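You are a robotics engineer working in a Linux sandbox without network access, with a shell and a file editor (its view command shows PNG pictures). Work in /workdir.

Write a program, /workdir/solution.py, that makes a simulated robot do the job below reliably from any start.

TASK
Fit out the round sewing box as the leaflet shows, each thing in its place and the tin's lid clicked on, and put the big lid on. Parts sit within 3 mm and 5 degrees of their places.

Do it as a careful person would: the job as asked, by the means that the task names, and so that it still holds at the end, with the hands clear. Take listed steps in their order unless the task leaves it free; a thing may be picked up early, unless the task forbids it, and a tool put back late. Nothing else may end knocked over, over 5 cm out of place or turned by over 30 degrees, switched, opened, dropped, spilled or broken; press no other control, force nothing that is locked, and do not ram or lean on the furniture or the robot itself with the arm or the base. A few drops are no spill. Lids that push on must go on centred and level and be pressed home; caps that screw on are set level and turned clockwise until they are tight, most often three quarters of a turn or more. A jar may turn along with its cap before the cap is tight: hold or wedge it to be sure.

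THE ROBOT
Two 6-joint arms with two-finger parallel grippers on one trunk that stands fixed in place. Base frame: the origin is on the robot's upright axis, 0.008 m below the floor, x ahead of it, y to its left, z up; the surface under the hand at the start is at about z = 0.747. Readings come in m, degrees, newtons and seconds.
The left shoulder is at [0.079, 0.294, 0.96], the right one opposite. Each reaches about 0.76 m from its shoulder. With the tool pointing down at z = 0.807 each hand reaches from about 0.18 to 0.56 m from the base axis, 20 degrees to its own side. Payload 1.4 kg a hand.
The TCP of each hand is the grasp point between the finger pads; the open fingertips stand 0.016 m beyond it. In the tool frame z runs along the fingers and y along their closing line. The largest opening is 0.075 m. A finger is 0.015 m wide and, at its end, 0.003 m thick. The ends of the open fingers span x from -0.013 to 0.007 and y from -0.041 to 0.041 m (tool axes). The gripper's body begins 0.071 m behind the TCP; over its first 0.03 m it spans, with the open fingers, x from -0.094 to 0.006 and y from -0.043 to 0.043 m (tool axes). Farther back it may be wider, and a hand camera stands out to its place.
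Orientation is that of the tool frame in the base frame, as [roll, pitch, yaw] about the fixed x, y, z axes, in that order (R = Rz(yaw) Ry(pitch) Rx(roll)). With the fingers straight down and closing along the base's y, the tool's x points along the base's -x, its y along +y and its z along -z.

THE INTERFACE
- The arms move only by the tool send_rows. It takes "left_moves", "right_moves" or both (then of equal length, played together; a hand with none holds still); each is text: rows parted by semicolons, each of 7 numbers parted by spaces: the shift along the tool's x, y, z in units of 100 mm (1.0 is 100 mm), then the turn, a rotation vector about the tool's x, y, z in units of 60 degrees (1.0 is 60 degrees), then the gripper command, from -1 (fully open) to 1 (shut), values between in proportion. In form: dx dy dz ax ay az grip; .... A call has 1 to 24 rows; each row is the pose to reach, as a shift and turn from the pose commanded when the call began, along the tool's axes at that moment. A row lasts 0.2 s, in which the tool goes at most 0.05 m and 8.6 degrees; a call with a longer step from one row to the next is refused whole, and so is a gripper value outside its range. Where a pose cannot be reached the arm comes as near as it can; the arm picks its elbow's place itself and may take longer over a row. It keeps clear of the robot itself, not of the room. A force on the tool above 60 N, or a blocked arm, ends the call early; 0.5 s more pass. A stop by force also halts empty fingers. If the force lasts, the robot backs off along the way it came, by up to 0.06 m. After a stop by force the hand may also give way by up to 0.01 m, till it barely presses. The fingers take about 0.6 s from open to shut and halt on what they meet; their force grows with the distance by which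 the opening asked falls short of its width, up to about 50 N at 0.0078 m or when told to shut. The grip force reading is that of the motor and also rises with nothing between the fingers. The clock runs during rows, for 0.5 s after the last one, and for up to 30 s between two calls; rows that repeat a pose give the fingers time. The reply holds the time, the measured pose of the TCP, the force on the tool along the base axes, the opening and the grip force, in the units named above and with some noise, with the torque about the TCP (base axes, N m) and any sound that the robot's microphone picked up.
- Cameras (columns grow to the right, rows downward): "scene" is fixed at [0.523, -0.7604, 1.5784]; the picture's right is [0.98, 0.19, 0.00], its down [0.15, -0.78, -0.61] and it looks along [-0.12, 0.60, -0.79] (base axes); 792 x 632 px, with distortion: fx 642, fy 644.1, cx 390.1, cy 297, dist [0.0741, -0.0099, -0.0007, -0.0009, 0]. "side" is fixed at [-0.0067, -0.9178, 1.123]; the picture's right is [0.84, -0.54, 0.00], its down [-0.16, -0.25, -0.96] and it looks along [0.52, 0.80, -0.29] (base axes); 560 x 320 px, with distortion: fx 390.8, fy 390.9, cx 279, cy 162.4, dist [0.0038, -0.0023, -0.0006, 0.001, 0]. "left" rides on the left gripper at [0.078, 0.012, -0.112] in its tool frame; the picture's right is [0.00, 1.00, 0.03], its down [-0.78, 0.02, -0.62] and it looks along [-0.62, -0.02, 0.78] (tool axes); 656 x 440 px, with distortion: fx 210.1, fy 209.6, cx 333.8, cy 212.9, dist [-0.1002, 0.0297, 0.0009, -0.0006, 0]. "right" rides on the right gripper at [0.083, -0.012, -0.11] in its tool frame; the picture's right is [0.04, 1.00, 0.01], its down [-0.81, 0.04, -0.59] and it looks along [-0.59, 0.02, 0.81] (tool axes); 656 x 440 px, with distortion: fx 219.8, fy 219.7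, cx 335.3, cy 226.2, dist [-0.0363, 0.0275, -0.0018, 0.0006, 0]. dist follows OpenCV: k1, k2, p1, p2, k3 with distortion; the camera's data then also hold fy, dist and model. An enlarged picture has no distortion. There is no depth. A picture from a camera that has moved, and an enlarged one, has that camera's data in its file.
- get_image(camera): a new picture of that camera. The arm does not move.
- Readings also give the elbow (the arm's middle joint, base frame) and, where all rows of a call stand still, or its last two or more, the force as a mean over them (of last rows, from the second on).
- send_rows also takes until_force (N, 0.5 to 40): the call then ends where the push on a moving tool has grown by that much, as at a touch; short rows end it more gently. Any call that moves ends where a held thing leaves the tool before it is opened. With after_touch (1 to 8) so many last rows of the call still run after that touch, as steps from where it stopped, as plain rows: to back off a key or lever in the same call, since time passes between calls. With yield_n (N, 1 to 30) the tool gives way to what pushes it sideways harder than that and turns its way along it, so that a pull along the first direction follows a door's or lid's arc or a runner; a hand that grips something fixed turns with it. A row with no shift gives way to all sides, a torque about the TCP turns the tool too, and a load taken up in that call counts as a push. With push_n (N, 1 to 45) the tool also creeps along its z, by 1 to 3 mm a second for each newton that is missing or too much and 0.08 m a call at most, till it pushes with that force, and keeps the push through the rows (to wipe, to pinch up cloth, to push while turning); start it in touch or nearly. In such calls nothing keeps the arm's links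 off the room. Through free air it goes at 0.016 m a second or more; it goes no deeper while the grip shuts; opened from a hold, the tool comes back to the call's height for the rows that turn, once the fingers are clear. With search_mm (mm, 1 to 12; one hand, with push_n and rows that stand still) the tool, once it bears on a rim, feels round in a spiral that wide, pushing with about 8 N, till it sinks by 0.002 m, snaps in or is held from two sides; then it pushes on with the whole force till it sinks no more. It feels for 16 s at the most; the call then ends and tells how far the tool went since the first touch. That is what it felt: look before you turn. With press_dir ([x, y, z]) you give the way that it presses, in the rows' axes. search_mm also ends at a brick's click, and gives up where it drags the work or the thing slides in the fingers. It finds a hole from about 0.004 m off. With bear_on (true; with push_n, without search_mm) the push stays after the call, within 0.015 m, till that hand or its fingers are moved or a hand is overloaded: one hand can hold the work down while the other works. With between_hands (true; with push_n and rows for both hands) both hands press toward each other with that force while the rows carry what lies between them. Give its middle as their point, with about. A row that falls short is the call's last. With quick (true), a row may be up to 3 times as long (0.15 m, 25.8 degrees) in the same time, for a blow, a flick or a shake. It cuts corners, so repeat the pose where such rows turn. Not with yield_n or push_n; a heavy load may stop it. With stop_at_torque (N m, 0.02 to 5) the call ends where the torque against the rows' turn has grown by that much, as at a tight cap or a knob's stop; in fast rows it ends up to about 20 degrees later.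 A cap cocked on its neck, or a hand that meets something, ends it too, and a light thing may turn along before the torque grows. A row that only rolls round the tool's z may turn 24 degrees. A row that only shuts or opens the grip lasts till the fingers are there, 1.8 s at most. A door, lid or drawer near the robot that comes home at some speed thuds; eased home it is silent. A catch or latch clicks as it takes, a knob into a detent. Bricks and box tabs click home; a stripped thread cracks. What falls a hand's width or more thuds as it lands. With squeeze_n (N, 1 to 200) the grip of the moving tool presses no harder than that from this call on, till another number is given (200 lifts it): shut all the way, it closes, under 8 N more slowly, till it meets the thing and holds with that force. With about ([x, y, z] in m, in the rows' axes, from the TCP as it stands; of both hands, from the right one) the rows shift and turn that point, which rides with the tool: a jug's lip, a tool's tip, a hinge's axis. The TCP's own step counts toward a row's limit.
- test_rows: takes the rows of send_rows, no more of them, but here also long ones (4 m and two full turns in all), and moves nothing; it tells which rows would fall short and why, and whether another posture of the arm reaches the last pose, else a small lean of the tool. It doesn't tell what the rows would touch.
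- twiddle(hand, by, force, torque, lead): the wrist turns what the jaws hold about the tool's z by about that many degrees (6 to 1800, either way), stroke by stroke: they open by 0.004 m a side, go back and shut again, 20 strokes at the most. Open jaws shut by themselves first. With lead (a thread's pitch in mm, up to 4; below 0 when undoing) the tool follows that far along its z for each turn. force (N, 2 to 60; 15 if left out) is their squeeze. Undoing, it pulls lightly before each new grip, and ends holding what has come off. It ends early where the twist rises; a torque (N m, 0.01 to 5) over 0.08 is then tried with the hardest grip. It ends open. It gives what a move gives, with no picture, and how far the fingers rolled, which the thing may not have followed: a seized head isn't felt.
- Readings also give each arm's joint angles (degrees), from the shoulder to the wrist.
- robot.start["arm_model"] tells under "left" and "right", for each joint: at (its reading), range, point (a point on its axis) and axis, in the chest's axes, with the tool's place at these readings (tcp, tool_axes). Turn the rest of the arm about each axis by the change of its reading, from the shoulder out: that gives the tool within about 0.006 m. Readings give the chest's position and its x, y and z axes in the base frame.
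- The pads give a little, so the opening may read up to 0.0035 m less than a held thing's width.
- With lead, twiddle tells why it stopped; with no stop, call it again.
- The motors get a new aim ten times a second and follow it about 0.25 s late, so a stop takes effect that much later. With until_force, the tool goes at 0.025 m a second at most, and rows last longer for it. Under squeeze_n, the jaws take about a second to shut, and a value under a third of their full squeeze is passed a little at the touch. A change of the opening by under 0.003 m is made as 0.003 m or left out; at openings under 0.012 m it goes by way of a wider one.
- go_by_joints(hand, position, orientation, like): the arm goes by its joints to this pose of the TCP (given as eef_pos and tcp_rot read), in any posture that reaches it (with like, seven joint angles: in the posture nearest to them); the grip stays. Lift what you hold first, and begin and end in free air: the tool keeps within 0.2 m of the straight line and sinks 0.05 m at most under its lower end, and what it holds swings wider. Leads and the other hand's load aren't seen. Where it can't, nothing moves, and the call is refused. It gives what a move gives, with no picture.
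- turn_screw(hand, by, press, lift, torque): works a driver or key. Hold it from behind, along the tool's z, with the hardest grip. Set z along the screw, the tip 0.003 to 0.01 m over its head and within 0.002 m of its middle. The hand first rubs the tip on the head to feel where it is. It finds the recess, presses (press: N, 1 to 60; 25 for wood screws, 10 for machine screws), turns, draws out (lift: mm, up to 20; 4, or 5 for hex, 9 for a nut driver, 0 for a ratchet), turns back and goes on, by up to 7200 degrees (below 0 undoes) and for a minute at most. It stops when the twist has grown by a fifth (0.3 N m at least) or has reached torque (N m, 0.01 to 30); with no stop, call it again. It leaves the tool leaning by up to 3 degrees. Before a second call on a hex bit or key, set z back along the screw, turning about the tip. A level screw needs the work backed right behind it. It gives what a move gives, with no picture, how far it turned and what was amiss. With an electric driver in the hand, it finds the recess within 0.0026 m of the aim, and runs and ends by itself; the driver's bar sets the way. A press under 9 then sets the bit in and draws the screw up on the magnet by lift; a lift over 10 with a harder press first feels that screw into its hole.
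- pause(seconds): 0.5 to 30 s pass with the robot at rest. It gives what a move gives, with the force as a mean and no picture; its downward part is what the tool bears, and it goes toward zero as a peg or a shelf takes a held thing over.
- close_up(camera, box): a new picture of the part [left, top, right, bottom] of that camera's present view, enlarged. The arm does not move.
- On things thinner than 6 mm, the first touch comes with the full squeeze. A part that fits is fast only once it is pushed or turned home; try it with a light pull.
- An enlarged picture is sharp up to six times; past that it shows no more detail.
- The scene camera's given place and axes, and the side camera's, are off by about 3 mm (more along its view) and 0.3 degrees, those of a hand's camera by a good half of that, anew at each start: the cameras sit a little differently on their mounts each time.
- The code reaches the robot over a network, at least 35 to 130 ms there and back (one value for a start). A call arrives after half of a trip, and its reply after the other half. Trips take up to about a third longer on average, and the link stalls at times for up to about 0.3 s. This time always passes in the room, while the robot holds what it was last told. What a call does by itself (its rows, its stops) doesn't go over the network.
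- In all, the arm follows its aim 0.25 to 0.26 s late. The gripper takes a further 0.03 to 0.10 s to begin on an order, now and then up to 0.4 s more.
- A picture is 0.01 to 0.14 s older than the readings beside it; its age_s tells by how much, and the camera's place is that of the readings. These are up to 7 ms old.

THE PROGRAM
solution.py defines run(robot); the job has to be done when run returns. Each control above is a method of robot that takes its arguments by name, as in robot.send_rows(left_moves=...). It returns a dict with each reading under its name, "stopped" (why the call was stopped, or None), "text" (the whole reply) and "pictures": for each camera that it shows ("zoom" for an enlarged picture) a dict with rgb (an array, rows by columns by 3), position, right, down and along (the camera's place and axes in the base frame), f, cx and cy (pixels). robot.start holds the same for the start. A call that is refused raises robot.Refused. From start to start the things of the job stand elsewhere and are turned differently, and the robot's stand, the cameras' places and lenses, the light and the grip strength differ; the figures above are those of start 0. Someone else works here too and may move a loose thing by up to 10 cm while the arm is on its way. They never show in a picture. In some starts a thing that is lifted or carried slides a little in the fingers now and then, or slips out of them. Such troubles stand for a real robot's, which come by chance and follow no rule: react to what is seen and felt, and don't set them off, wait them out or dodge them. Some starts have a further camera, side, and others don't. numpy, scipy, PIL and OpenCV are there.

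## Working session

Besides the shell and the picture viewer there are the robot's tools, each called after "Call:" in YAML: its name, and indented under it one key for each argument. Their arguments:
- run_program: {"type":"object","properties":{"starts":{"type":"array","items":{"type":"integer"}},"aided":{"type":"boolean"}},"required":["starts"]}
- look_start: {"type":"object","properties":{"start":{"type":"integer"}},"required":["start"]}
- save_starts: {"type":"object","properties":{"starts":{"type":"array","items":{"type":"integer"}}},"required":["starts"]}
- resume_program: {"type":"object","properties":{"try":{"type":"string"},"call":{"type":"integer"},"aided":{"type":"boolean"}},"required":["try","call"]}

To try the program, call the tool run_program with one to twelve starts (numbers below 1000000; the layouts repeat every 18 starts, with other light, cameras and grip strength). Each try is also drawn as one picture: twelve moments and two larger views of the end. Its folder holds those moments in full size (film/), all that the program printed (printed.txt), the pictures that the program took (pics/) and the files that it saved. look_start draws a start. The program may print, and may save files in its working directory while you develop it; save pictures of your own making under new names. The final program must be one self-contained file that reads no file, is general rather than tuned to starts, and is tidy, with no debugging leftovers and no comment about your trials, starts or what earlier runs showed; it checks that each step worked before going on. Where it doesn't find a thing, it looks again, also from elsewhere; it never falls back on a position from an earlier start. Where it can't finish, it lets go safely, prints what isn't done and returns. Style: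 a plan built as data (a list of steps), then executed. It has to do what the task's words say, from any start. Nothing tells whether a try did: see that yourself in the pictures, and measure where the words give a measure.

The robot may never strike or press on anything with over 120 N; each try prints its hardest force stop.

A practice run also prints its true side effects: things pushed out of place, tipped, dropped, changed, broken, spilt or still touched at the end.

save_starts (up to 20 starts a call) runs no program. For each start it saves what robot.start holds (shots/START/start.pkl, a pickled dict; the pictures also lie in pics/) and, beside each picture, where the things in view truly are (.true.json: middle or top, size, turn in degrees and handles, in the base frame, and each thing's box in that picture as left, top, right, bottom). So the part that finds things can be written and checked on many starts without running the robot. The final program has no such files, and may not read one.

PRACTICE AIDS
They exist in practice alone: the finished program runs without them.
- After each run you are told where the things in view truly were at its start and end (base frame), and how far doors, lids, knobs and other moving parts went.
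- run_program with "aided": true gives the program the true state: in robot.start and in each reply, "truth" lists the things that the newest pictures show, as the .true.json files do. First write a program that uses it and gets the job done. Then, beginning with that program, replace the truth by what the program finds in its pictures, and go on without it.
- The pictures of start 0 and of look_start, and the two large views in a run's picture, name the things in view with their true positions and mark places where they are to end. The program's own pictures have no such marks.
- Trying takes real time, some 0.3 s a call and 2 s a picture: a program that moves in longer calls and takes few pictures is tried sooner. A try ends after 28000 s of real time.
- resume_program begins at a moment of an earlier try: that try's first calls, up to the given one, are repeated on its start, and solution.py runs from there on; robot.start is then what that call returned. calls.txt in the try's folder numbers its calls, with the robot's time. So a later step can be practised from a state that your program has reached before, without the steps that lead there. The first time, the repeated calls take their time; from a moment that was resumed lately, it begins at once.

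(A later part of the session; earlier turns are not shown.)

```bash
cd /workdir; cat src/f_hand.py src/g_bench.py
```

```text
# ---------------------------------------------------------------- cameras and hands

WIDEST = 0.075
PINCH = np.array([-3, 0, 9]) * MM
ROW_UNITS = np.repeat([0.1, 60 * DEG], 3)


class Setback(Exception):
    """Something went wrong that another attempt may mend."""


class Impasse(Exception):
    """The job can't go on."""


def tool_axes(yaw, tilt):
    """Fingers down, leaning by the tilt toward the heading yaw; the camera is behind them."""
    return turn(UP * yaw) @ turn([0, -tilt, 0]) @ np.diag([-1.0, 1, -1])


def round_about(body, margin):
    """Points that enclose a body, for framing a picture of it."""
    places = np.vstack([edge(np.array([1.0, 0, 1]))[:, :3] for edge in body.shape.edges])
    corners = np.array(list(itertools.product(*zip(places.min(0), places.max(0)))))
    points = apply(body.frame, corners if body.shape.radius < 0.05 else places)
    return (points[:, None] + margin * np.r_[np.eye(3), -np.eye(3)]).reshape(-1, 3)


class Camera:
    def __init__(self, robot, name):
        self.robot, self.name = robot, name
        self.model = View(robot.start["pictures"][name])
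        self.given, self.correction = self.model.frame, np.eye(4)
        self.cast = colour_cast(self.model)

    def shoot(self, points=None):
        """A picture, enlarged to the part that shows the points if there are any."""
        self.model.frame = self.correction @ self.given
        size = self.model.size
        if points is not None:
            pixels = self.model.project(points).clip(0, size)
            half = size / 2 * max(1 / 6, (np.ptp(pixels, axis=0) / size).max())
            if half[0] < 0.45 * size[0]:
                middle = np.clip((pixels.min(0) + pixels.max(0)) / 2, half, size - half)
                reply = self.robot.close_up(camera=self.name, box=[int(v) for v in (*middle - half, *middle + half)])
                return View(reply["pictures"]["zoom"], self.correction, self.cast)
        return View(self.robot.get_image(camera=self.name)["pictures"][self.name], self.correction, self.cast)


class Hand:
    """One arm. Its frame is where the tool truly is; its reading and command are in the robot's own terms."""

    def __init__(self, robot, side):
        self.robot, self.side = robot, side
        self.chain = Chain(robot.start, side)
        self.error = PoseError(self.chain)
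        self.camera = Camera(robot, side)
        self.fingers, self.opening, self.clicks = np.eye(4), WIDEST, 0
        self.load = self.hold = self.post = None
        self.take_in(robot.start)
        self.command, self.trim = self.reading, np.zeros(6)
        self.mount = inverse(self.reading) @ self.camera.given

    def take_in(self, reply):
        place, turned, angles, self.width, self.force = (
            reply[f"{self.side}_{name}"] for name in ("eef_pos", "tcp_rot", "joint angles", "gripper_width", "ft_force"))
        self.reading = pose(place, Rotation.from_euler("xyz", turned, degrees=True).as_matrix())
        self.angles = np.radians(angles)[JOINTS]
        self.frame = twisted(self.reading, self.error.predict(self.angles)[0])
        self.clicks += any(sound in reply["text"].partition("heard:")[2] for sound in ("snap", "click"))
        if self.load:
            self.load.frame = self.frame @ self.hold

    def learn(self, frame, doubt):
        self.error.learn(self.angles, twist_between(self.reading, frame), doubt)
        self.frame = twisted(self.reading, self.error.predict(self.angles)[0])
        if self.load:
            self.load.frame = self.frame @ self.hold

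    def shoot(self, points=None):
        self.camera.given = self.reading @ self.mount
        self.camera.correction = self.frame @ inverse(self.reading @ self.fingers)
        return self.camera.shoot(points)

    def bodies(self):
        """The gripper, its camera and the arm's links, as they stand in a camera's way."""
        joints = [*self.chain.forward(self.angles)[2][1:5], apply(self.frame, [-0.044, 0, -0.1])]
        bodies = [Body(gripper_shape(self.width), self.frame), Body(CAMERA_BOOM, self.frame)]
        for start, end in zip(joints, joints[1:]):
            length, along = norm(end - start), unit(end - start)
            axes = turn(unit(np.cross(UP, along)) * np.arccos(along[2]))
            bodies.append(Body(Shape(0.038, length, [Tube(38, 0, length / MM)]), pose(start, axes)))
        return bodies

    def play(self, commands, **options):
        """Send the commands as rows; the reason why they were stopped, if they were."""
        grip = 1 - 2 * self.opening / WIDEST
        for first in range(0, len(commands), 24):
            part = commands[first:first + 24]
            rows = [[*twist_between(np.eye(4), inverse(self.command) @ frame) / ROW_UNITS, grip] for frame in part]
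            text = "; ".join(" ".join(f"{value:.5f}" for value in row) for row in rows)
            reply = self.robot.send_rows(**{f"{self.side}_moves": text}, **options)
            self.take_in(reply)
            self.command = part[-1]
            if reply["stopped"]:
                self.command, self.trim = self.reading, np.zeros(6)
                return reply["stopped"]
        return None

    def follow(self, commands):
        reason = self.play(commands + commands[-1:])
        if reason:
            raise Setback(f"the {self.side} arm stopped: {reason}")

    def reading_at(self, frame):
        """What the arm will read when the tool truly is at the frame."""
        reading = twisted(frame, -twist_between(self.reading, self.frame))
        angles = self.chain.solve(reading)
        return reading if angles is None else twisted(frame, -self.error.predict(angles)[0])

    def glide(self, frame, pace=0.02):
        """Go straight to the frame, by at most that many metres a row."""
        way = twist_between(self.command, twisted(self.reading_at(frame), self.trim))
        count = max(norm(way[:3]) / pace, norm(way[3:]) / (6 * DEG))
        self.follow([twisted(self.command, way * part) for part in eased(count)])

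    def steer(self, frame, gain=0.5, level=False):
        """Aim off, from now on, by a part of what the tool misses the frame by."""
        miss = twist_between(self.frame, frame) * [1, 1, not level, 1, 1, 1]
        limit = np.diag(leeway(5, 10, 2, 2))
        self.trim = np.clip(self.trim + gain * miss, -limit, limit)

    def settle(self, frame, within, points=(PINCH,)):
        """Glide to the frame and mend the aim till those points of the tool are over their places."""
        for _ in range(4):
            self.glide(frame)
            if norm((apply(self.frame, points) - apply(frame, points)) * [1, 1, 0.4]).max() < within:
                return
            self.steer(frame)

    def travel(self, frame):
        """Swing round the arm's base to the frame, never lower than the lower end."""
        ends = [self.command, self.reading_at(frame)]
        places = np.array([end[:3, 3] - self.chain.base for end in ends])
        bearings = np.arctan2(places[:, 1], places[:, 0])
        yaws = bearings + wrap(np.array([np.arctan2(-end[0, 1], end[1, 1]) for end in ends]) - bearings)
        polar = np.c_[bearings, norm(places[:, :2]), places[:, 2], yaws]
        change = polar[1] - polar[0]
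        lean = turn_of(turn(-UP * change[3]) @ ends[1][:3, :3] @ ends[0][:3, :3].T)
        length = norm(change[:3] * [polar[:, 1].max(), 1, 1])
        commands = []
        for part in eased(max(length / 0.04, np.hypot(change[3], norm(lean)) / (7.5 * DEG))):
            bearing, reach, z, _ = polar[0] + part * change
            commands.append(pose(self.chain.base + reach * heading(bearing) + UP * z,
                                 turn(UP * part * change[3]) @ turn(part * lean) @ ends[0][:3, :3]))
        self.post, self.trim = None, np.zeros(6)
        self.follow(commands)

    def open(self, opening):
        self.opening = min(opening, WIDEST)
        self.play([self.command] * 3)

    def shut(self, squeeze):
        self.opening = 0.0
        self.play([self.command] * 6, squeeze_n=squeeze)

    def park(self):
        """Swing out to the side, where the arm hides nothing and leaves the other one room."""
        if self.post != "parked":
            bearing = 85 * DEG * np.sign(self.chain.base[1])
            self.travel(pose(self.chain.base + 0.32 * heading(bearing) + UP * 0.04, tool_axes(bearing, 0)))
            self.post = "parked"

    def look_on(self, point):
        """Stand off to the side, with the point in the camera's sight."""
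        outward = np.sign(self.chain.base[1])
        for bearing in outward * np.arange(0, 90, 5) * DEG:
            place = (self.chain.base + 0.33 * heading(bearing)) * [1, 1, 0] + UP * (point[2] + 0.19)
            way = (point - place)[:2]
            if norm(way) > 0.32:
                break
        yaw = bearing + np.clip(np.arctan2(way[1], way[0]) + outward * 20 * DEG - bearing, -80 * DEG, 80 * DEG)
        self.travel(pose(place, tool_axes(yaw, 40 * DEG)))
        self.post = "looking on"


def eased(count):
    """Parts of a way, starting and ending gently, in steps of at most 1 / count."""
    speeds = [1.0]
    while sum(speeds) < count * max(speeds):
        length = len(speeds) + 1
        speeds = [min(k + 1, length - k, 3) for k in range(length)]
    return np.cumsum(speeds) / sum(speeds)


# ---------------------------------------------------------------- what is where

SURE, LIKELY = 0.58, 0.4
CARRY = 80 * MM


class Bench:
    """What is known of the work: the box, the leaflet and the parts, all as the scene camera places them."""

    def __init__(self, robot):
        self.hands = [Hand(robot, side) for side in ("left", "right")]
        self.scene = Camera(robot, "scene")
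        self.things = [new_thing(name) for name in (*COLOURS, "thimble")]
        self.board = self.box = self.leaflet = None

    @property
    def level(self):
        return self.box.frame[2, 3]

    def named(self, name):
        return [thing for thing in self.things if thing.name == name]

    def obstacles(self, *but):
        bodies = [self.box, self.leaflet, Body(STANDS, self.board), Body(TRUNK, np.eye(4)), *self.things]
        return [body for body in bodies if body and body.frame is not None and body not in but]

    def screens(self, *but):
        """All that can stand in a camera's way."""
        return self.obstacles(*but) + [body for hand in self.hands for body in hand.bodies()]

    def on_board(self, places, margin=0.0):
        local = apply(inverse(self.board), places)[:, :2]
        return np.all((local > BOARD[0] + margin) & (local < BOARD[1] - margin), 1)

    def employ(self, hand):
        """Make room for this hand and, the first time, find out where it and its fingers truly are."""
        for other in self.hands:
            if other is not hand:
                other.park()
        if hand.error.sightings:
            return
        for number, (back, height, tilt) in enumerate(((0.08, 0.2, 15), (0.1, 0.13, 5), (0.02, 0.12, 30))):
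            hand.travel(self.vantage(hand, self.box.frame[:3, 3], back, height, tilt))
            if number == 0:
                fingers = Body(finger_edges(hand.width), hand.frame)
                found = fit([hand.shoot(round_about(fingers, 0.01))], fingers, [], leeway(2, 2, 0.2, 0.2))
                if found.score > LIKELY:
                    hand.fingers = inverse(hand.frame) @ found.frame
            self.orient(hand)
        if not hand.error.sightings:
            raise Setback(f"the {hand.side} hand's camera doesn't find the box")

    def vantage(self, hand, point, back, height, tilt, turned=0):
        """A frame that the hand can reach, about that far short of the point and that high over it."""
        way = (point - hand.chain.base)[:2]
        bearing = np.arctan2(way[1], way[0])
        for reach in np.arange(max(norm(way) - back, 0.27), 0.25, -0.02):
            place = [*(hand.chain.base + reach * heading(bearing))[:2], point[2] + height]
            frame = pose(place, tool_axes(bearing + turned * DEG, tilt * DEG))
            if hand.chain.slack(frame) > 5:
                break
        return frame

    def orient(self, hand, points=None):
        """Learn from the box in the hand's picture where the hand truly is. Returns that picture, after one
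        enlarged to the points, and whether they showed enough of the box for fine work."""
        views = [hand.shoot()] if points is None else [hand.shoot(points), hand.shoot()]
        twists = 1.5 * np.linalg.cholesky(hand.error.predict(hand.angles)[1]).T
        before = hand.frame
        found = fit(views[::-1], self.box, self.screens(self.box), twists, before[:3, 3])
        if found.score < 0.65 and found.seen > 200:
            found = max(found, fit(views[::-1], self.box, self.screens(self.box), leeway(5, 5, 2, 2), before[:3, 3]),
                        key=lambda found: found.score)
        if found.score < 0.5 or found.seen < 60:
            return views, False
        hand.learn(self.box.frame @ inverse(found.frame) @ before, 4 * found.doubt)
        for view in views:
            view.frame = hand.frame @ inverse(before) @ view.frame
        return views, found.seen > 250

    def follow_box(self, *things):
        """See where the loose box has slid to. Returns the pictures, from cameras at rest, that show it."""
        points = np.vstack([round_about(body, 0.01) for body in (self.box, *things)])
        views = [camera.shoot(points) for camera in (self.scene, *(h for h in self.hands if h.post == "looking on"))]
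        screens = self.screens(self.box)
        found = fit(views, self.box, screens, leeway(1, 0, 0, 0.5), searching=False)
        for shift in (4, 20):
            if found.score < 0.7:
                wider = fit(views, self.box, screens, leeway(shift, 0, 0, shift / 2))
                found = wider if wider.score > found.score + 0.05 else found
        if found.score > 0.5 and norm(twist_between(self.box.frame, found.frame) * np.repeat([1, 0.07], 3)) * found.seen > 0.06:
            motion = found.frame @ inverse(self.box.frame)
            held = [hand.load for hand in self.hands]
            for body in [thing for thing in self.things if self.in_box(thing) and thing not in held] + [self.box]:
                body.frame = motion @ body.frame
        return views if found.score > 0.5 else []

    def in_box(self, thing):
        return thing.frame is not None and norm((thing.middle - self.box.middle)[:2]) < BOX.radius

    def find_box(self, view):
        """Find the box, and set the scene camera so that the box stands level."""
        guesses = scan(view, BOX, None, [upright(UP * 0.755)], lambda places: norm(places[:, :2] - [0.45, 0]) < 0.45, 5)
        fits = [fit([view], Body(BOX, frame), [], leeway(4, 4, 0, 5)) for frame in guesses]
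        if not fits:
            raise Impasse("the box isn't to be seen")
        rough = Body(BOX, max(fits, key=lambda found: found.score).frame)
        near = self.scene.shoot(round_about(rough, 0.01))
        fits = [fit([near], Body(BOX, rough.frame @ upright((0, 0, 0), yaw * DEG)), [], leeway(4, 4, 0.3, 3))
                for yaw in (0, -10, 10)]
        found = max(fits, key=lambda found: found.score)
        if found.score < SURE:
            raise Impasse("the box isn't to be seen")
        self.box = Body(BOX, upright(found.frame[:3, 3], yaw_of(found.frame)))
        self.board = self.box.frame
        self.scene.correction = self.box.frame @ inverse(found.frame) @ self.scene.correction

    def find_leaflet(self, view):
        rests = [pose(UP * (self.level - 8 * MM), turn(UP * (yaw_of(self.box.frame) + yaw * DEG)) @ LEAFLET_LEAN)
                 for yaw in range(-30, 31, 3)]
        behind = apply(self.box.frame, [0.35, 0, 0])
        guesses = scan(view, LEAFLET, None, rests, lambda places: norm((places - behind)[:, :2]) < 0.3, 4, 4)
        fits = [fit([view], Body(LEAFLET, frame), self.screens(), leeway(6, 3, 0.5, 2)) for frame in guesses]
        for found in sorted(fits, key=lambda found: found.score):
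            if found.score > 0.7 and found.seen > 60:
                self.leaflet = Body(LEAFLET, found.frame)

    def read_leaflet(self):
        """The reels' names in the order of the pegs, from the tops of the reels in the leaflet's drawings."""
        tints = {}
        ring = heading(np.arange(12) * np.pi / 6)[:, ::-1] * 3.5 * MM
        for camera in self.leaflet_viewpoints():
            if self.leaflet is None:
                self.find_leaflet(camera.shoot())
            for first in (0, 3) if self.leaflet else ():
                view = camera.shoot(round_about(self.leaflet, 0.01))
                found = fit([view], self.leaflet, self.screens(self.leaflet), leeway(4, 4, 0.7, 1))
                spots = apply(found.frame, LEAFLET_REELS[first:first + 3, None] + ring)
                points = spots.reshape(-1, 3)
                if (found.score < SURE or not view.holds(view.project(points), 4).all()
                        or any(body.may_hide(self.leaflet, view.eye) and body.hides(points, view.eye, 3 * MM).any()
                               for body in self.screens(self.leaflet))):
                    continue
                paper = apply(found.frame, LEAFLET_REELS[first + 1] + np.vstack([ring * k for k in range(6, 12)]))
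                view = camera.shoot(paper)
                tones = view.read(view.tones, view.project(paper))
                white = np.median(tones[tones.sum(1) >= np.percentile(tones.sum(1), 70)], 0)
                tints[first] = (np.median(view.read(view.tones, view.project(spots)), 1) - white) @ CHROMA
            if len(tints) == 2:
                names, mismatch = by_hue(np.vstack([tints[0], tints[3]]))
                if mismatch < 25:
                    return names
        raise Impasse("the leaflet can't be read")

    def leaflet_viewpoints(self):
        yield self.scene
        for hand in self.hands:
            self.employ(hand)
            for turned in (40, -40):
                hand.travel(self.vantage(hand, apply(self.box.frame, [0.25, 0, 0]), 0.25, 0.25, 45, turned))
                yield hand

    def allowed(self, thing, rest):
        """A test of where the thing's middle may be when it lies like that."""
        def test(places):
            free = self.on_board(places, -0.01)
            for body in self.obstacles(thing, self.leaflet):
                if body.shape not in (STANDS, TRUNK):
                    free[free] &= body.distance(places[free] * [1, 1, 0] + UP * (rest[2, 3] + 3 * MM)) > 2 * MM
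            return free
        return test

    def rests(self, thing):
        yaws = (0,) if thing.kind.round else range(-88, 89, 4)
        return [upright(UP * self.level, yaw_of(self.box.frame) + yaw * DEG) for yaw in yaws]

    def spot(self, views, thing):
        """Search the pictures for the thing and note where it is, if they show it for sure."""
        rests, screens, best = self.rests(thing), self.screens(thing), SURE
        allowed = self.allowed(thing, rests[0])
        for view in views:
            for frame in scan(view, thing.shape, thing.colour, rests, allowed, 3, 6 if thing.kind.large else 3):
                found = fit([view], Body(thing.shape, frame), screens, thing.kind.leeway(2, 1), None, thing.kind.large)
                worth = belief(view, thing, found, screens)
                if worth > best:
                    best, thing.frame = worth, found.frame
                    thing.tint = np.median(tints_of(view, thing, screens), 0)

    def viewpoints(self):
        """Sets of pictures of the whole board, from one place after another."""
        for hand in self.hands:
            hand.park()
        corners = np.array(list(itertools.product(BOARD[:, 0], (-0.15, 0.15), (0, 0.03))))
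        yield [self.scene.shoot(apply(self.board, corners + [0, y, 0])) for y in (-0.29, -0.08, 0.13, 0.31)]
        for hand in self.hands:
            self.employ(hand)
            side = np.sign(hand.chain.base[1])
            for x, y in ((0.03, 0.3), (0.03, 0.15), (0.2, 0.15), (0.2, 0), (-0.05, 0)):
                hand.travel(self.vantage(hand, apply(self.board, [x, y * side, 0]), 0.0, 0.14, -10))
                yield self.orient(hand)[0]

    def find(self, wanted):
        """Look for all that isn't accounted for, till the wanted things are found."""
        for views in self.viewpoints():
            for thing in self.things:
                if thing.frame is None:
                    self.spot(views, thing)
            if all(thing.frame is not None for thing in wanted):
                return
        raise Impasse("not found: " + ", ".join(thing.name for thing in wanted if thing.frame is None))

    def survey(self):
        for hand in self.hands:
            hand.park()
        self.find_box(self.scene.shoot())
        self.find(self.things)
        reels = [thing for thing in self.things if thing.name in REEL_HUES]
        for reel, name in zip(reels, by_hue([reel.tint for reel in reels])[0]):
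            reel.name, reel.colour = name, COLOURS[name]
        for hand in self.hands[::-1]:
            self.employ(hand)

    def review(self, hand):
        """See whether the loose things are still where they were; the names of those that aren't."""
        loose = [thing for thing in self.things if thing.frame is not None and not thing.fitted]
        near = [thing for thing in loose if norm(thing.middle - hand.frame[:3, 3]) < 0.24]
        views = [*self.orient(hand)[0], self.scene.shoot(np.vstack([round_about(thing, 0.03) for thing in near]))]
        gone = []
        for thing in near:
            screens, verdicts = self.screens(thing), []
            for view in views:
                found = fit([view], thing, screens, thing.kind.leeway(2.5, 1))
                if found.seen > 0.4 * len(thing.outline(view.eye)):
                    verdicts.append(belief(view, thing, found, screens) > LIKELY)
                    if verdicts[-1]:
                        thing.frame = found.frame
                        break
            if verdicts and not any(verdicts):
                gone.append(thing)
        for thing in gone:
            thing.frame = None
        for thing in gone:
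            self.spot(views[::-1], thing)
        return [thing.name for thing in gone]

    def sight(self, hand, thing, twists):
        """Measure from close by where a thing stands against the hand."""
        found = fit([hand.shoot(round_about(thing, 0.015))], thing, self.screens(thing), twists)
        if found.score < LIKELY and found.seen > 20:
            thing.frame = None
            raise Setback(f"the {thing.name} isn't where it was")
        thing.frame = found.frame

    def measure(self, hand, thing, twists, pivot=None):
        """Measure a thing against the box, with all the cameras that see it."""
        views = self.follow_box(thing)
        (close, _), exact = self.orient(hand, round_about(thing, 0.02))
        if exact or not views or not self.in_box(thing):
            views.insert(0, close)
        screens = self.screens(thing)
        best = fit(views, thing, screens, twists, pivot, searching=False)
        for wider, first in itertools.product((1.5, 5), range(len(views))):
            if best.score < (0.8 if wider < 2 else 0.65):
                found = fit(views[first:] + views[:first], thing, screens, wider * twists, pivot)
                best = found if found.score > best.score + 0.02 * wider else best
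        return best

    def watch(self, hand):
        """Measure how the hand holds its load."""
        thing = hand.load
        if hand.width < thing.kind.width * MM - min(5, 0.9 * thing.kind.width) * MM:
            hand.load = thing.frame = None
            raise Setback(f"the {thing.name} slipped out of the fingers")
        axes = hand.frame[:3, :3].T
        ahead = np.cross(axes[1], thing.frame[:3, 2])
        turns = [1.5 * axes[1], 0.4 * ahead] + ([] if thing.kind.round else [0.4 * thing.frame[:3, 2]])
        twists = block_diag(axes * np.array([[1], [0.5], [1]]) * MM, np.array(turns) * DEG)
        found = self.measure(hand, thing, twists, apply(hand.frame, PINCH))
        if found.score > LIKELY:
            thing.frame, hand.hold = found.frame, inverse(hand.frame) @ found.frame
```

```bash
cd /workdir; cat src/h_plan.py src/i_job.py dev/hook.py
```

```text
# ---------------------------------------------------------------- choosing how to take hold

TILTS = (0, 10, 20, 28, 35, 42)
PICK_GAP, RELEASE_GAP = 5.5 * MM, 2.5 * MM


@dataclass
class Move:
    """Taking a thing to the target; the grasp is the tool's frame in the thing's."""
    cost: float
    hand: Hand
    grasp: np.ndarray
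    target: np.ndarray
    gate: float = 0


def opening_for(kind, gap):
    return max(kind.width * MM + 2 * gap, 14 * MM)


def grasp_at(tilt, tip, offset=0):
    """The tool's frame over a thing's foot, with the lowest corner of the fingers that high."""
    axes = tool_axes(0, tilt * DEG)
    lowest = ((np.array([[5, 0, 16.5], [-4, 0, 16.5]]) * MM - PINCH) @ axes[2]).min()
    return pose([offset * MM, 0, tip * MM - lowest], axes) @ pose(-PINCH)


def spins_of(kind):
    """The turns about its axis that leave a thing as it was."""
    return [upright((0, 0, 0), yaw * DEG) for yaw in range(0, 360, 10 if kind.round else 180)]


def best_stance(bench, hand, thing, frame, grasp, opening, bound=50.0):
    """The cost of having the grasp on the thing at that frame, and the spin of the thing that makes it least.
    What counts is the room round the gripper, the arm's reach and the camera's sight of the thing."""
    spins = spins_of(thing.kind)
    tools = np.array([frame @ spin @ grasp for spin in spins])
    points, extra = gripper_points(opening)
    points = np.array([apply(tool, points) for tool in tools])
    near = [body for body in bench.obstacles(thing) if body.distance(frame[None, :3, 3])[0] < 0.24]
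    room = np.min([body.distance(points) - extra for body in near] + [points[..., 2] - bench.level + 4 * MM], (0, 2)) / MM
    costs = (np.maximum(6 - room, 0) / 4) ** 2 + 3 * np.maximum(0.5 - room, 0) + 0.3 * np.exp(-np.maximum(room, 0) / 8)
    way = unit((frame[:3, 3] - hand.chain.base) * [1, 1, 0])
    aside = np.arccos(np.clip(np.cross(tools[:, :3, 1], UP) @ way, -1, 1))
    costs += 0.15 * aside ** 2 + 99 * (aside > 125 * DEG)
    marks = apply(frame, np.outer([0.4, 0.7, 1, 1.3], UP * thing.shape.height))
    best = bound, None
    for k in np.argsort(costs):
        if costs[k] >= best[0]:
            break
        eye = (tools[k] @ hand.mount)[:3, 3]
        cost = costs[k] + 1.5 * np.any([body.hides(marks, eye, 0) for body in near], 0).mean()
        for height in (0, CARRY):
            if cost < best[0]:
                cost += 0.5 * (max(12 - hand.chain.slack(shifted(tools[k], UP * height)), 0) / 12) ** 3
        if cost < best[0]:
            best = cost, spins[k]
    return best


def best_move(bench, hands, thing, start, target, bound=50.0):
    """The cheapest way for one of the hands to take the upright thing from the start to the target."""
    kind, best = thing.kind, Move(bound, None, None, target)
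    options = [(((tilt - 14) / 30) ** 2 + 0.25 * kind.tips.index(tip) + 0.25 * kind.offsets.index(offset),
                tilt, tip, offset) for tilt, tip, offset in itertools.product(TILTS, kind.tips, kind.offsets)]
    for (cost, *option), hand in itertools.product(sorted(options), hands):
        if cost >= best.cost or max(norm((end[:3, 3] - hand.chain.base)[:2]) for end in (start, target)) > 0.76:
            continue
        grasp = grasp_at(*option)
        placing, last = best_stance(bench, hand, thing, target, grasp, opening_for(kind, RELEASE_GAP), best.cost - cost)
        if last is None:
            continue
        cost += placing
        picking, first = best_stance(bench, hand, thing, start, grasp, opening_for(kind, PICK_GAP), best.cost - cost)
        if first is not None:
            best = Move(cost + picking, hand, first @ grasp, target @ last @ inverse(first))
    return best


def free_spots(bench, thing):
    """Frames at which the thing can be set down on the board, those that both hands reach easily first."""
    grid = np.mgrid[BOARD[0, 0]:BOARD[1, 0]:0.015, BOARD[0, 1]:BOARD[1, 1]:0.015, 0:1].reshape(3, -1).T
    places = apply(bench.board, grid)
    along = [0] if thing.kind.round else np.linspace(-1, 1, 15) * thing.shape.radius
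    girth = thing.shape.radius if thing.kind.round else 0
    feet = places[:, None] + np.outer(along, bench.board[:3, 0]) + UP * 5 * MM
    room = np.min([body.distance(feet) for body in bench.obstacles(thing)], (0, 2)) - girth
    good = (room > 6 * MM) & bench.on_board(feet[:, 0], girth + 0.01) & bench.on_board(feet[:, -1], girth + 0.01)
    reach = np.max([norm((places - hand.chain.base)[:, :2]) for hand in bench.hands], 0)
    costs = np.maximum(reach, 0.46) - 4 * np.minimum(room, 0.035)
    chosen = []
    for place in places[good][np.argsort(costs[good])]:
        if len(chosen) < 4 and all(norm(place - other) > 0.04 for other in chosen):
            chosen.append(place)
    return [upright(place, yaw_of(bench.board)) for place in chosen]


def next_move(bench, thing, seat):
    """The move to the seat or, where neither hand can do that well, to a spot where the other one takes over."""
    best = best_move(bench, bench.hands, thing, thing.frame, seat)
    best.gate, total = thing.kind.gate, best.cost - 2.5
    for spot in free_spots(bench, thing) if total > 0 else ():
        onward = best_move(bench, bench.hands, thing, spot, seat, total)
        first = best_move(bench, bench.hands, thing, thing.frame, spot, total - onward.cost)
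        if first.hand:
            best, total = first, first.cost + onward.cost
    if best.hand is None:
        raise Impasse(f"neither hand can take the {thing.name} to its place")
    return best


# ---------------------------------------------------------------- handling

def ends_of(thing):
    """The points of a thing's foot that have to meet their places."""
    return np.outer([0] if thing.kind.round else [-1, 1], [thing.shape.radius, 0, 0])


def miss_of(thing, target):
    """How far a thing's foot is off the target sideways, and how high over it."""
    ends = apply(thing.frame, ends_of(thing))
    places = apply(target, ends_of(thing))
    misses = min(ends - places, ends - places[::-1], key=lambda apart: norm(apart).sum())
    return norm(misses[:, :2]).max(), misses[:, 2].max()


def aloft(bench, tool):
    """The tool's frame, raised so that the empty fingers pass over everything."""
    return shifted(tool, UP * max(bench.level + CARRY + 0.02 - tool[2, 3], 0.0))


def pick(bench, thing, move):
    hand, kind = move.hand, thing.kind
    bench.employ(hand)
    hand.opening = opening_for(kind, PICK_GAP)
    hand.travel(aloft(bench, thing.frame @ move.grasp))
    gone = bench.review(hand)
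    if gone:
        raise Setback("no longer where it was: " + ", ".join(gone))
    clear = round_about(thing, 0.0)[:, 2].max() + 0.025 - (thing.frame @ move.grasp)[2, 3]
    hand.settle(shifted(thing.frame @ move.grasp, UP * clear), 2 * MM)
    bench.sight(hand, thing, kind.leeway(3, 1.5))
    hand.settle(shifted(thing.frame @ move.grasp, UP * (clear - 4 * MM)), 1.5 * MM)
    hand.settle(shifted(thing.frame @ move.grasp, UP * 4 * MM), 2 * MM)
    bench.sight(hand, thing, kind.leeway(2, 1))
    hand.settle(thing.frame @ move.grasp, 1.1 * MM)
    hand.shut(kind.squeeze)
    if not -min(5, 0.9 * kind.width) < hand.width / MM - kind.width < 3:
        hand.open(opening_for(kind, PICK_GAP))
        raise Setback(f"the fingers didn't get hold of the {thing.name}")
    bench.sight(hand, thing, kind.leeway(1, 0.1))
    hand.load, hand.hold = thing, inverse(hand.frame) @ thing.frame


def carry(bench, hand, target):
    """Lift the load, out from under the robot's own platform if need be, and take it over the target."""
    thing = hand.load
    outward = 0.0
    while Body(TRUNK, np.eye(4)).distance(round_about(thing, 0.0) + [outward, 0, 0.06]).min() < 0.015:
        outward += 0.005
    if outward:
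        hand.glide(shifted(hand.frame, UP * 0.01), 0.008)
        hand.glide(shifted(hand.frame, [outward, 0, 0]), 0.012)
    hand.glide(shifted(hand.frame, UP * (bench.level + CARRY - thing.frame[2, 3])), 0.015)
    hand.travel(shifted(target, UP * (bench.level + CARRY - target[2, 3])) @ inverse(hand.hold))
    if thing.kind.large and bench.in_box(thing):
        other, = (other for other in bench.hands if other is not hand)
        other.look_on(bench.box.frame[:3, 3])
        bench.orient(other, round_about(bench.box, 0.01))
    bench.watch(hand)


def line_up(bench, hand, frame, within):
    """Bring the load to the frame, as the cameras measure it."""
    thing = hand.load
    for _ in range(4):
        hand.settle(frame() @ inverse(hand.hold), 0.9 * within, apply(hand.hold, ends_of(thing)))
        bench.watch(hand)
        aside, over = miss_of(thing, frame())
        if aside < within and abs(over) < 2 * within:
            return


def lower(bench, hand, target, gate):
    """Lower the load to the target till it is there or something holds it up; whether it is there."""
    thing = hand.load
    heights = [*np.arange(gate - 1, 0, -5), -3]
    for number, height in enumerate(heights):
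        aim = shifted(target(), UP * height * MM)
        hand.glide(aim @ inverse(hand.hold), 3 * MM)
        if thing.kind.large and number in (1, 3) and height > 0:
            bench.watch(hand)
        if miss_of(thing, aim)[1] > 6.5 * MM:
            break
        hand.steer(aim @ inverse(hand.hold), 0.25, level=True)
    bench.watch(hand)
    return miss_of(thing, target())[1] < max(3.5, gate / 4) * MM


def let_go(bench, hand):
    thing, hand.load = hand.load, None
    if thing:
        hand.open(opening_for(thing.kind, RELEASE_GAP))
        hand.glide(shifted(hand.frame, UP * 0.03), 0.008)
    hand.glide(aloft(bench, hand.frame))


def put_down(bench, thing, move):
    hand = move.hand
    carry(bench, hand, move.target)
    for attempt in range(8):
        aim = shifted(move.target, heading(2.4 * attempt) * 0.5 * MM * np.sqrt(max(attempt - 1, 0)))
        in_box = inverse(bench.box.frame) @ aim
        target = (lambda: bench.box.frame @ in_box) if move.gate else (lambda: aim)
        line_up(bench, hand, lambda: shifted(target(), UP * (move.gate + 5) * MM), (1 if move.gate else 2.5) * MM)
        if lower(bench, hand, target, move.gate):
            break
    else:
        raise Setback(f"the {thing.name} doesn't go down")
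    let_go(bench, hand)
    inspect(bench, hand, thing)


def inspect(bench, hand, thing):
    found = bench.measure(hand, thing, thing.kind.leeway(1.5, 1.5, 1, 0.5))
    thing.frame = found.frame if found.score > LIKELY else None


def seat_thing(bench, thing, seat):
    """Make one move toward the seat; whether the thing sits there now."""
    if thing.frame is None:
        bench.find([thing])
    move = next_move(bench, thing, seat())
    pick(bench, thing, move)
    put_down(bench, thing, move)
    if thing.frame is not None:
        aside, over = miss_of(thing, seat())
        thing.fitted = aside < 3 * MM and over < 8 * MM
    return thing.fitted


def press_home(bench, thing, seat):
    """Press on the middle of a lid with the fingertips; whether it clicked."""
    options = []
    for hand, tilt in itertools.product(bench.hands, TILTS):
        grasp = pose(UP * thing.shape.height, tool_axes(0, tilt * DEG)) @ pose([-3 * MM, 0, -16.5 * MM])
        cost, spin = best_stance(bench, hand, thing, thing.frame, grasp, 0.016)
        if spin is not None:
            options.append((cost + (tilt / 30) ** 2 + 0.5 * bool(hand.post), hand, thing.frame @ spin @ grasp))
    _, hand, tool = min(options, key=lambda option: option[0])
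    bench.employ(hand)
    hand.opening = 0.016
    hand.travel(aloft(bench, tool))
    hand.settle(shifted(tool, UP * 0.012), 2 * MM)
    bench.orient(hand)
    hand.settle(shifted(tool, UP * 2 * MM), 1 * MM)
    clicks = hand.clicks
    for depth in np.arange(6, 80, 6) * MM:
        hand.glide(shifted(tool, -UP * depth), 3 * MM)
        hand.steer(tool, 0.4, level=True)
        if hand.clicks > clicks or hand.force[2] > 48:
            break
    let_go(bench, hand)
    inspect(bench, hand, thing)
    return True


# ---------------------------------------------------------------- the plan

@dataclass
class Step:
    title: str
    action: object
    thing: Thing
    base: Body
    seat: np.ndarray


def make_plan(bench, reel_order):
    def on_floor(at, yaw=0):
        return upright(np.array([*at, FLOOR]) * MM, yaw * DEG)

    box, tin = bench.box, bench.named("tin")[0]
    rows = [("cream divider into its guides", seat_thing, "cream divider", 0, box, on_floor((0, 0), 90)),
            ("teal divider across it", seat_thing, "teal divider", 0, box, on_floor((0, 0))),
            *[(f"{name} onto its peg", seat_thing, name, 0, box, on_floor(at)) for name, at in zip(reel_order, PEGS)],
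            *[(f"thimble {k + 1} onto its stub", seat_thing, "thimble", k, box, on_floor(at))
              for k, at in enumerate(STUBS)],
            ("pincushion into its ring", seat_thing, "pincushion", 0, box, on_floor(CUSHION_RING)),
            ("tin into its ring", seat_thing, "tin", 0, box, on_floor(TIN_RING)),
            ("tin's lid onto the tin", seat_thing, "tin lid", 0, tin, pose(UP * 20 * MM)),
            ("tin's lid clicked on", press_home, "tin lid", 0, tin, pose(UP * 20 * MM)),
            ("big lid onto the box", seat_thing, "big lid", 0, box, pose(UP * 40 * MM))]
    return [Step(title, action, bench.named(name)[k], base, seat) for title, action, name, k, base, seat in rows]


def execute(bench, step):
    for _ in range(4):
        try:
            if step.action(bench, step.thing, lambda: step.base.frame @ step.seat):
                return
        except Setback as setback:
            print(f"{step.title}: {setback}")
            for hand in bench.hands:
                if not hand.post:
                    let_go(bench, hand)
    raise Impasse(f"{step.title} didn't succeed")


def run(robot):
    bench, plan = Bench(robot), None
    try:
        bench.survey()
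        plan = make_plan(bench, bench.read_leaflet())
        while plan:
            execute(bench, plan[0])
            plan.pop(0)
        print("The box is fitted out and closed.")
    except (Impasse, Setback, robot.Refused) as reason:
        print(f"Stopped: {reason}")
        print("Not done: " + ("; ".join(step.title for step in plan) if plan else "everything"))
    for hand in bench.hands:
        hand.park()


# ======== development hook (not part of the final program)
import pickle,sys,time,traceback
_LOG=[];_FITS=[];_ST={'pic':0,'truth':[],'t':0,'call':0}
def _say(*a): _LOG.append('c%d t%.0f '%(_ST['call'],_ST['t'])+' '.join(str(x) for x in a))
def _r(v,n=1): return '['+' '.join('%.*f'%(n,x) for x in np.ravel(v))+']'
_SHN={id(v):k for k,v in list(globals().items()) if isinstance(v,Shape)}
def _tag(name):
    f=globals()[name]
    def g(w): s=f(w);s.tag=(name,w);return s
    globals()[name]=g
_tag('gripper_shape');_tag('finger_edges')
def _sn(s): return _SHN.get(id(s)) or getattr(s,'tag',('link',s.height))
def _rel(F,B=None):
    b=_ST['bench'].box
    if B is None and b is None: return _r(F[:3,3],3)
    L=inverse(b.frame if B is None else B)@F
    return _r(L[:3,3]/MM)+' lean'+_r(L[:2,2]/DEG)+' yaw%.1f'%(yaw_of(L)/DEG)
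_TN={'big lid':'sewing box lid','tin':'button tin','tin lid':'button tin lid'}
def _true(name,F):
    T=_ST['truth'];b=[t for t in T if t['name'].startswith('round')]
    if b: _ST['tb']=upright([*b[0]['centre'][:2],b[0]['foot_top_z'][0]],yaw_of(_ST['bench'].box.frame) if _ST['bench'].box else 0)
    c=[t for t in T if t['name']==_TN.get(name,name.replace(' reel',' cotton reel'))]
    if not c or 'tb' not in _ST: return ''
    t=min(c,key=lambda t:norm(F[:3,3]-t['centre']))
    return 'TRUE'+_r(apply(inverse(_ST['tb']),[*t['centre'][:2],t['foot_top_z'][0]])/MM,0)+' tilt %s'%t['tilt']
_View_init=View.__init__
def _vi(self,picture,*a,**k):
    _View_init(self,picture,*a,**k);self.meta={q:v for q,v in picture.items() if q!='rgb'}
View.__init__=_vi
_fit=fit
def fit(views,body,others,twists,pivot=None,searching=True):
    f=_fit(views,body,others,twists,pivot,searching);fr=sys._getframe(1);who=fr.f_code.co_name
    if who in('measure','orient'): who=who[0]+':'+fr.f_back.f_code.co_name
    name=getattr(body,'name',None) or str(_sn(body.shape))
    if not who.startswith('find_'):
        if body.shape is BOX: txt='corr '+_r(twist_between(pose(pivot if pivot is not None else (0,0,0)),body.frame@inverse(f.frame)@pose(pivot if pivot is not None else (0,0,0)))/np.repeat([MM,DEG],3))
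        else: txt=_rel(f.frame)+' d'+_r((f.frame[:3,3]-body.frame[:3,3])/MM)+' '+_true(name,f.frame)
        _say('F%d'%len(_FITS),who,name,'%.2f/%d'%(f.score,f.seen),txt)
        _FITS.append(dict(who=who,name=name,views=[(v.meta,v.frame.copy(),v.cast) for v in views],shape=_sn(body.shape),guess=body.frame,frame=f.frame,score=f.score,
            others=[(_sn(o.shape),o.frame.astype('f')) for o in others],twists=twists,pivot=pivot,searching=searching))
    return f
class _Spy:
    def __init__(s,r): s.r=r;s.start=r.start;s.Refused=r.Refused
    def __getattr__(s,n):
        def call(**k):
            r=getattr(s.r,n)(**k);_ST['call']+=1;_ST['t']=r.get('time',_ST['t'])
            if r.get('truth'): _ST['truth']=r['truth']
            for p in r.get('pictures',{}).values():
                _ST['pic']+=1;p['id']=_ST['pic'];p['cam']=k.get('camera');_PICS[p['id']]=cv2.imencode('.jpg',p['rgb'],[1,94,cv2.IMWRITE_JPEG_SAMPLING_FACTOR,cv2.IMWRITE_JPEG_SAMPLING_FACTOR_444])[1]
            if n=='send_rows':
                _ST['reply']=r;x=[l for l in r['text'].split('\n') if not l.startswith(('time','left_','right_','chest','left joints','right joints'))]
                if x: _say('TEXT',x,{q:v for q,v in r.items() if 'sound' in q})
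            return r
        return call
_PICS={}
_play=Hand.play
def _pl(self,commands,**o):
    r=_play(self,commands,**o);R=_ST['reply'];f=sys._getframe(1);n=[]
    while len(n)<2:
        if f.f_code.co_name not in('follow','glide'): n.append(f.f_code.co_name)
        f=f.f_back
    _say('M',self.side[0],'<'.join(n),'lag',_r(twist_between(commands[-1],self.reading)[:3]/MM),'F',_r(R[self.side+'_ft_force'],0),'w%.1f'%(self.width/MM),'g%.0f'%R[self.side+'_grip_force'],'q3=%.0f'%(self.angles[2]/DEG),
         'load '+_rel(self.load.frame) if self.load else 'tip '+_rel(self.frame@pose([0,0,.0165])).split(' lean')[0],o or '')
    return r
Hand.play=_pl
_next=next_move
def next_move(b,t,s,*a,**k):
    m=_next(b,t,s,*a,**k);_say('PLAN',t.name,m.hand.side,'cost %.1f'%m.cost,'tilt %.0f'%np.degrees(np.arccos(-m.grasp[2,2])),'from',_rel(t.frame),'to',_rel(m.target),m.gate);return m
_Bi=Bench.__init__
def _bi(self,r): _ST['bench']=self;_Bi(self,r)
Bench.__init__=_bi
_print=print
def print(*a): _say('PRINT',*a);_print(*a)
_mp=make_plan
def make_plan(b,order):
    _say('ORDER',order,[(t.name,_rel(t.frame).split(' lean')[0]) for t in b.things if t.frame is not None]);return _EDIT(_mp(b,order))
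_run=run
def run(robot):
    t0=time.time()
    try: _run(_Spy(robot))
    except Exception: print(traceback.format_exc()[-900:])
    _print('calls %d pics %d sim %.0f real %.0f cpu %.0f'%(_ST['call'],_ST['pic'],_ST['t'],time.time()-t0,time.process_time()))
    open('trace.txt','w').write('\n'.join(_LOG)+'\n');pickle.dump(_FITS,open('fits.pkl','wb'))
    ids=sorted(_PICS)
    for i in range(0,len(ids),60): pickle.dump({j:_PICS[j] for j in ids[i:i+60]},open('jpg%02d.pkl'%(i//60),'wb'))
```

```bash
cd /workdir; ls runs; ls runs/008_start11; cat runs/008_start11/printed.txt; cat runs/008_start11/calls.txt | cut -c1-150; cat runs/008_start4/calls.txt | cut -c1-100 | tail -3;  cat runs/008_start10/printed.txt; cat /sys/fs/cgroup/memory.max /sys/fs/cgroup/memory.events 2>/dev/null; dmesg 2>/dev/null | tail -5
```

```text
002_start4
003_start4
004_start0
004_start4
005_start1
005_start13
005_start15
005_start17
005_start2
005_start3
005_start6
005_start8
006_start2
006_start3
007_start0
007_start11
007_start4
008_start1
008_start10
008_start11
008_start14
008_start16
008_start4
008_start5
008_start8
calls.txt
film
film.png
pics
printed.txt
solution.py
1 3.6 s send_rows
2 8.6 s send_rows
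3 8.7 s get_image
4 10.0 s close_up
5 10.9 s close_up
6 11.0 s close_up
7 11.1 s close_up
8 11.2 s close_up
6 10.7 s close_up
7 10.9 s close_up
8 11.0 s close_up
The box is fitted out and closed.
calls 724 pics 360 sim 813 real 1166 cpu 134
```

```bash
cd /workdir; for s in 10 16 1 8 14; do echo "== $s"; grep -E "PLAN|PRINT|TEXT" runs/008_start$s/trace.txt | sed -E 's/ lean\[[^]]*\]//g; s/ yaw[-0-9.]*//g' | cut -c1-150; done
```

```text
== 10
c29 t69 PLAN cream divider left cost 0.2 tilt 20 from [27.0 327.4 -0.8] to [0.0 0.0 6.0] 46
c107 t137 PLAN teal divider left cost 0.7 tilt 20 from [24.5 391.0 -2.0] to [0.0 0.0 6.0] 46
c172 t204 PLAN red reel right cost 0.7 tilt 20 from [-9.8 210.9 -0.8] to [21.9 67.5 6.0] 20
c225 t261 PLAN orange reel left cost 0.5 tilt 20 from [35.6 245.3 0.6] to [50.2 50.2 6.0] 20
c275 t316 PLAN yellow reel right cost 0.9 tilt 20 from [39.4 149.3 0.1] to [67.5 21.9 6.0] 20
c316 t369 PLAN green reel right cost 0.8 tilt 20 from [-46.7 151.6 0.3] to [67.5 -21.9 6.0] 20
c358 t412 PLAN blue reel right cost 0.6 tilt 20 from [-79.7 255.3 -0.4] to [50.2 -50.2 6.0] 20
c403 t456 PLAN purple reel right cost 0.7 tilt 20 from [-38.7 280.3 -0.3] to [21.9 -67.5 6.0] 20
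c446 t499 PLAN thimble right cost 1.8 tilt 28 from [75.6 187.4 -0.1] to [-19.1 76.7 6.0] 13
c488 t544 PLAN thimble left cost 1.9 tilt 28 from [73.3 158.1 -0.3] to [-76.7 19.1 6.0] 13
c531 t597 PLAN pincushion left cost 0.6 tilt 20 from [105.9 289.2 0.8] to [-38.2 38.2 6.0] 7
c570 t639 PLAN tin left cost 0.9 tilt 20 from [145.9 203.0 -2.2] to [-42.4 -42.4 6.0] 7
c616 t687 PLAN tin lid right cost 1.0 tilt 28 from [161.7 122.5 -1.7] to [-42.5 -42.1 26.6] 8
c648 t733 TEXT ['heard: snap'] {}
c673 t759 PLAN big lid right cost 0.1 tilt 10 from [53.6 -272.8 1.2] to [0.0 0.0 40.0] 12
c721 t802 PRINT The box is fitted out and closed.
== 16
c33 t70 PLAN cream divider left cost 0.5 tilt 20 from [4.6 325.4 -0.1] to [0.0 0.0 6.0] 46
c102 t129 PLAN teal divider left cost 0.6 tilt 20 from [24.0 389.5 -1.6] to [0.0 0.0 6.0] 46
c166 t193 PLAN red reel left cost 0.8 tilt 20 from [-83.4 254.6 -0.6] to [21.9 67.5 6.0] 20
c170 t203 PRINT red reel onto its peg: no longer where it was: orange reel
c171 t206 PLAN red reel left cost 0.8 tilt 20 from [-82.7 255.6 -0.9] to [21.9 67.5 6.0] 20
c205 t238 PLAN orange reel right cost 0.7 tilt 20 from [100.3 122.2 -0.2] to [50.2 50.2 6.0] 20
c244 t288 PLAN yellow reel right cost 0.8 tilt 20 from [26.6 202.9 -0.7] to [67.5 21.9 6.0] 20
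c295 t335 PLAN green reel right cost 0.7 tilt 20 from [-96.2 179.2 0.7] to [67.5 -21.9 6.0] 20
c344 t379 PLAN blue reel right cost 1.4 tilt 42 from [79.7 288.8 -1.2] to [50.2 -50.2 6.0] 20
c386 t425 PLAN purple reel right cost 1.4 tilt 28 from [12.5 273.3 1.0] to [21.9 -67.5 6.0] 20
c420 t463 PLAN thimble right cost 1.8 tilt 28 from [-41.5 176.8 -0.4] to [-19.1 76.7 6.0] 13
c453 t497 PLAN thimble left cost 1.9 tilt 28 from [-14.2 190.0 -1.0] to [-76.7 19.1 6.0] 13
c491 t544 PLAN pincushion left cost 0.5 tilt 20 from [132.6 285.8 -1.4] to [-38.2 38.2 6.0] 7
c531 t584 PLAN tin left cost 0.7 tilt 28 from [151.5 212.4 -3.3] to [-42.4 -42.4 6.0] 7
c571 t625 PLAN tin lid left cost 1.4 tilt 35 from [156.8 95.2 -1.8] to [-42.6 -41.8 25.9] 8
c613 t680 TEXT ['heard: snap'] {}
c617 t682 PLAN big lid right cost 0.1 tilt 10 from [-60.8 -259.2 2.1] to [0.0 0.0 40.0] 12
c665 t722 PRINT The box is fitted out and closed.
== 1
c29 t64 PLAN cream divider left cost 1.7 tilt 35 from [25.4 345.0 -0.3] to [0.0 0.0 6.0] 46
c110 t140 PLAN teal divider left cost 2.7 tilt 42 from [25.9 390.8 -1.0] to [0.0 0.0 6.0] 46
c194 t218 PLAN red reel right cost 0.7 tilt 20 from [-37.2 222.1 -0.2] to [21.9 67.5 6.0] 20
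c232 t265 PLAN orange reel right cost 0.6 tilt 20 from [-96.4 283.1 1.5] to [50.2 50.2 6.0] 20
c274 t306 PLAN yellow reel right cost 1.3 tilt 28 from [9.6 280.3 -0.4] to [67.5 21.9 6.0] 20
c311 t346 PLAN green reel right cost 1.0 tilt 28 from [-45.8 292.8 1.0] to [67.5 -21.9 6.0] 20
c346 t383 PLAN blue reel right cost 0.6 tilt 20 from [-82.6 144.3 -0.4] to [50.2 -50.2 6.0] 20
c387 t421 PLAN purple reel right cost 1.1 tilt 28 from [152.0 26.5 -0.1] to [21.9 -67.5 6.0] 20
c424 t459 PLAN thimble right cost 1.8 tilt 28 from [15.1 164.4 -0.9] to [-19.1 76.7 6.0] 13
c469 t503 PLAN thimble right cost 2.0 tilt 10 from [-110.7 191.2 -0.4] to [-76.7 19.1 6.0] 13
c513 t545 PLAN pincushion left cost 0.9 tilt 28 from [76.6 297.2 1.0] to [-38.2 38.2 6.0] 7
c556 t594 PLAN tin right cost 1.1 tilt 28 from [84.6 158.5 -1.8] to [-42.4 -42.4 6.0] 7
c599 t650 PLAN tin lid right cost 1.6 tilt 35 from [138.1 128.5 -1.4] to [-43.3 -44.4 25.4] 8
c643 t702 TEXT ['heard: snap'] {}
c647 t704 PLAN big lid right cost 0.1 tilt 10 from [-96.6 -290.1 2.1] to [0.0 0.0 40.0] 12
c694 t745 PRINT The box is fitted out and closed.
== 8
c29 t64 PLAN cream divider left cost 0.1 tilt 10 from [25.1 344.8 -0.4] to [-15.0 245.0 0.0] 0
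c32 t72 PRINT cream divider into its guides: no longer where it was: pincushion
c33 t74 PLAN cream divider left cost 0.1 tilt 10 from [25.3 343.9 -0.5] to [-15.0 245.0 0.0] 0
c64 t103 PLAN cream divider right cost 0.5 tilt 20 from [-14.5 244.9 -0.4] to [0.0 0.0 6.0] 46
c123 t164 PLAN teal divider left cost 0.1 tilt 10 from [26.4 391.5 -1.0] to [-15.0 244.6 0.0] 0
c155 t201 PLAN teal divider right cost 0.6 tilt 20 from [-13.5 243.7 -0.8] to [0.0 0.0 6.0] 46
c227 t274 PLAN red reel right cost 0.7 tilt 20 from [4.4 224.2 -0.8] to [21.9 67.5 6.0] 20
c264 t316 PLAN orange reel right cost 0.9 tilt 28 from [-4.1 281.5 -0.1] to [50.2 50.2 6.0] 20
c300 t353 PLAN yellow reel right cost 2.0 tilt 35 from [56.7 283.9 -1.3] to [67.5 21.9 6.0] 20
c336 t394 PLAN purple reel right cost 1.3 tilt 35 from [98.4 203.6 -1.6] to [67.5 -21.9 6.0] 20
c371 t433 PLAN blue reel right cost 0.6 tilt 20 from [-81.8 190.0 -1.6] to [50.2 -50.2 6.0] 20
c408 t470 PLAN green reel right cost 0.7 tilt 20 from [-94.8 298.5 -0.8] to [21.9 -67.5 6.0] 20
c444 t506 PLAN thimble right cost 3.4 tilt 28 from [140.7 24.8 0.0] to [-19.1 76.7 6.0] 13
c479 t546 PLAN thimble right cost 2.0 tilt 10 from [-44.6 155.1 -0.6] to [-76.7 19.1 6.0] 13
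c514 t581 PLAN pincushion left cost 1.7 tilt 35 from [109.6 275.5 -0.3] to [-38.2 38.2 6.0] 7
c550 t628 PLAN tin right cost 3.3 tilt 42 from [164.8 186.0 -2.6] to [-42.4 -42.4 6.0] 7
c554 t663 TEXT ['right hand out of reach, approached as far as the arm can: row 9 (row 9: the arm is stretched; short by 0.018 m and 1.0 degrees)'] {}
c576 t688 PRINT tin into its ring: the fingers didn't get hold of the tin
c577 t689 TEXT ['right hand out of reach, approached as far as the arm can: row 4 (row 4: the arm is stretched; short by 0.01 m and 1.0 degrees)'] {}
c577 t689 PLAN tin right cost 5.7 tilt 42 from [171.2 197.2 -2.6] to [-42.4 -42.4 6.0] 7
c580 t720 PRINT tin into its ring: no longer where it was: tin
c597 t747 PRINT Stopped: neither hand can take the tin to its place
c597 t747 PRINT Not done: tin into its ring; tin's lid onto the tin; tin's lid clicked on; big lid onto the box
== 14
c34 t71 PLAN cream divider left cost 0.3 tilt 20 from [24.9 345.0 -0.0] to [0.0 0.0 6.0] 46
c98 t128 PLAN teal divider left cost 0.6 tilt 20 from [27.0 389.9 -1.9] to [0.0 0.0 6.0] 46
c168 t195 PLAN red reel left cost 0.7 tilt 20 from [18.3 288.7 -1.3] to [21.9 67.5 6.0] 20
c205 t237 PLAN orange reel left cost 0.6 tilt 20 from [79.1 146.3 -1.4] to [50.2 50.2 6.0] 20
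c254 t279 PLAN yellow reel right cost 2.2 tilt 28 from [140.9 28.5 -1.1] to [67.5 21.9 6.0] 20
c294 t332 PLAN green reel right cost 0.7 tilt 20 from [-37.7 181.2 -0.9] to [67.5 -21.9 6.0] 20
c333 t368 PLAN blue reel right cost 0.8 tilt 28 from [-92.5 295.2 -0.1] to [50.2 -50.2 6.0] 20
c345 t384 PRINT blue reel onto its peg: the blue reel isn't where it was
c373 t427 PRINT Stopped: not found: blue reel
c373 t427 PRINT Not done: blue reel onto its peg; purple reel onto its peg; thimble 1 onto its stub; thimble 2 onto its stub; pincushion into its ring
```

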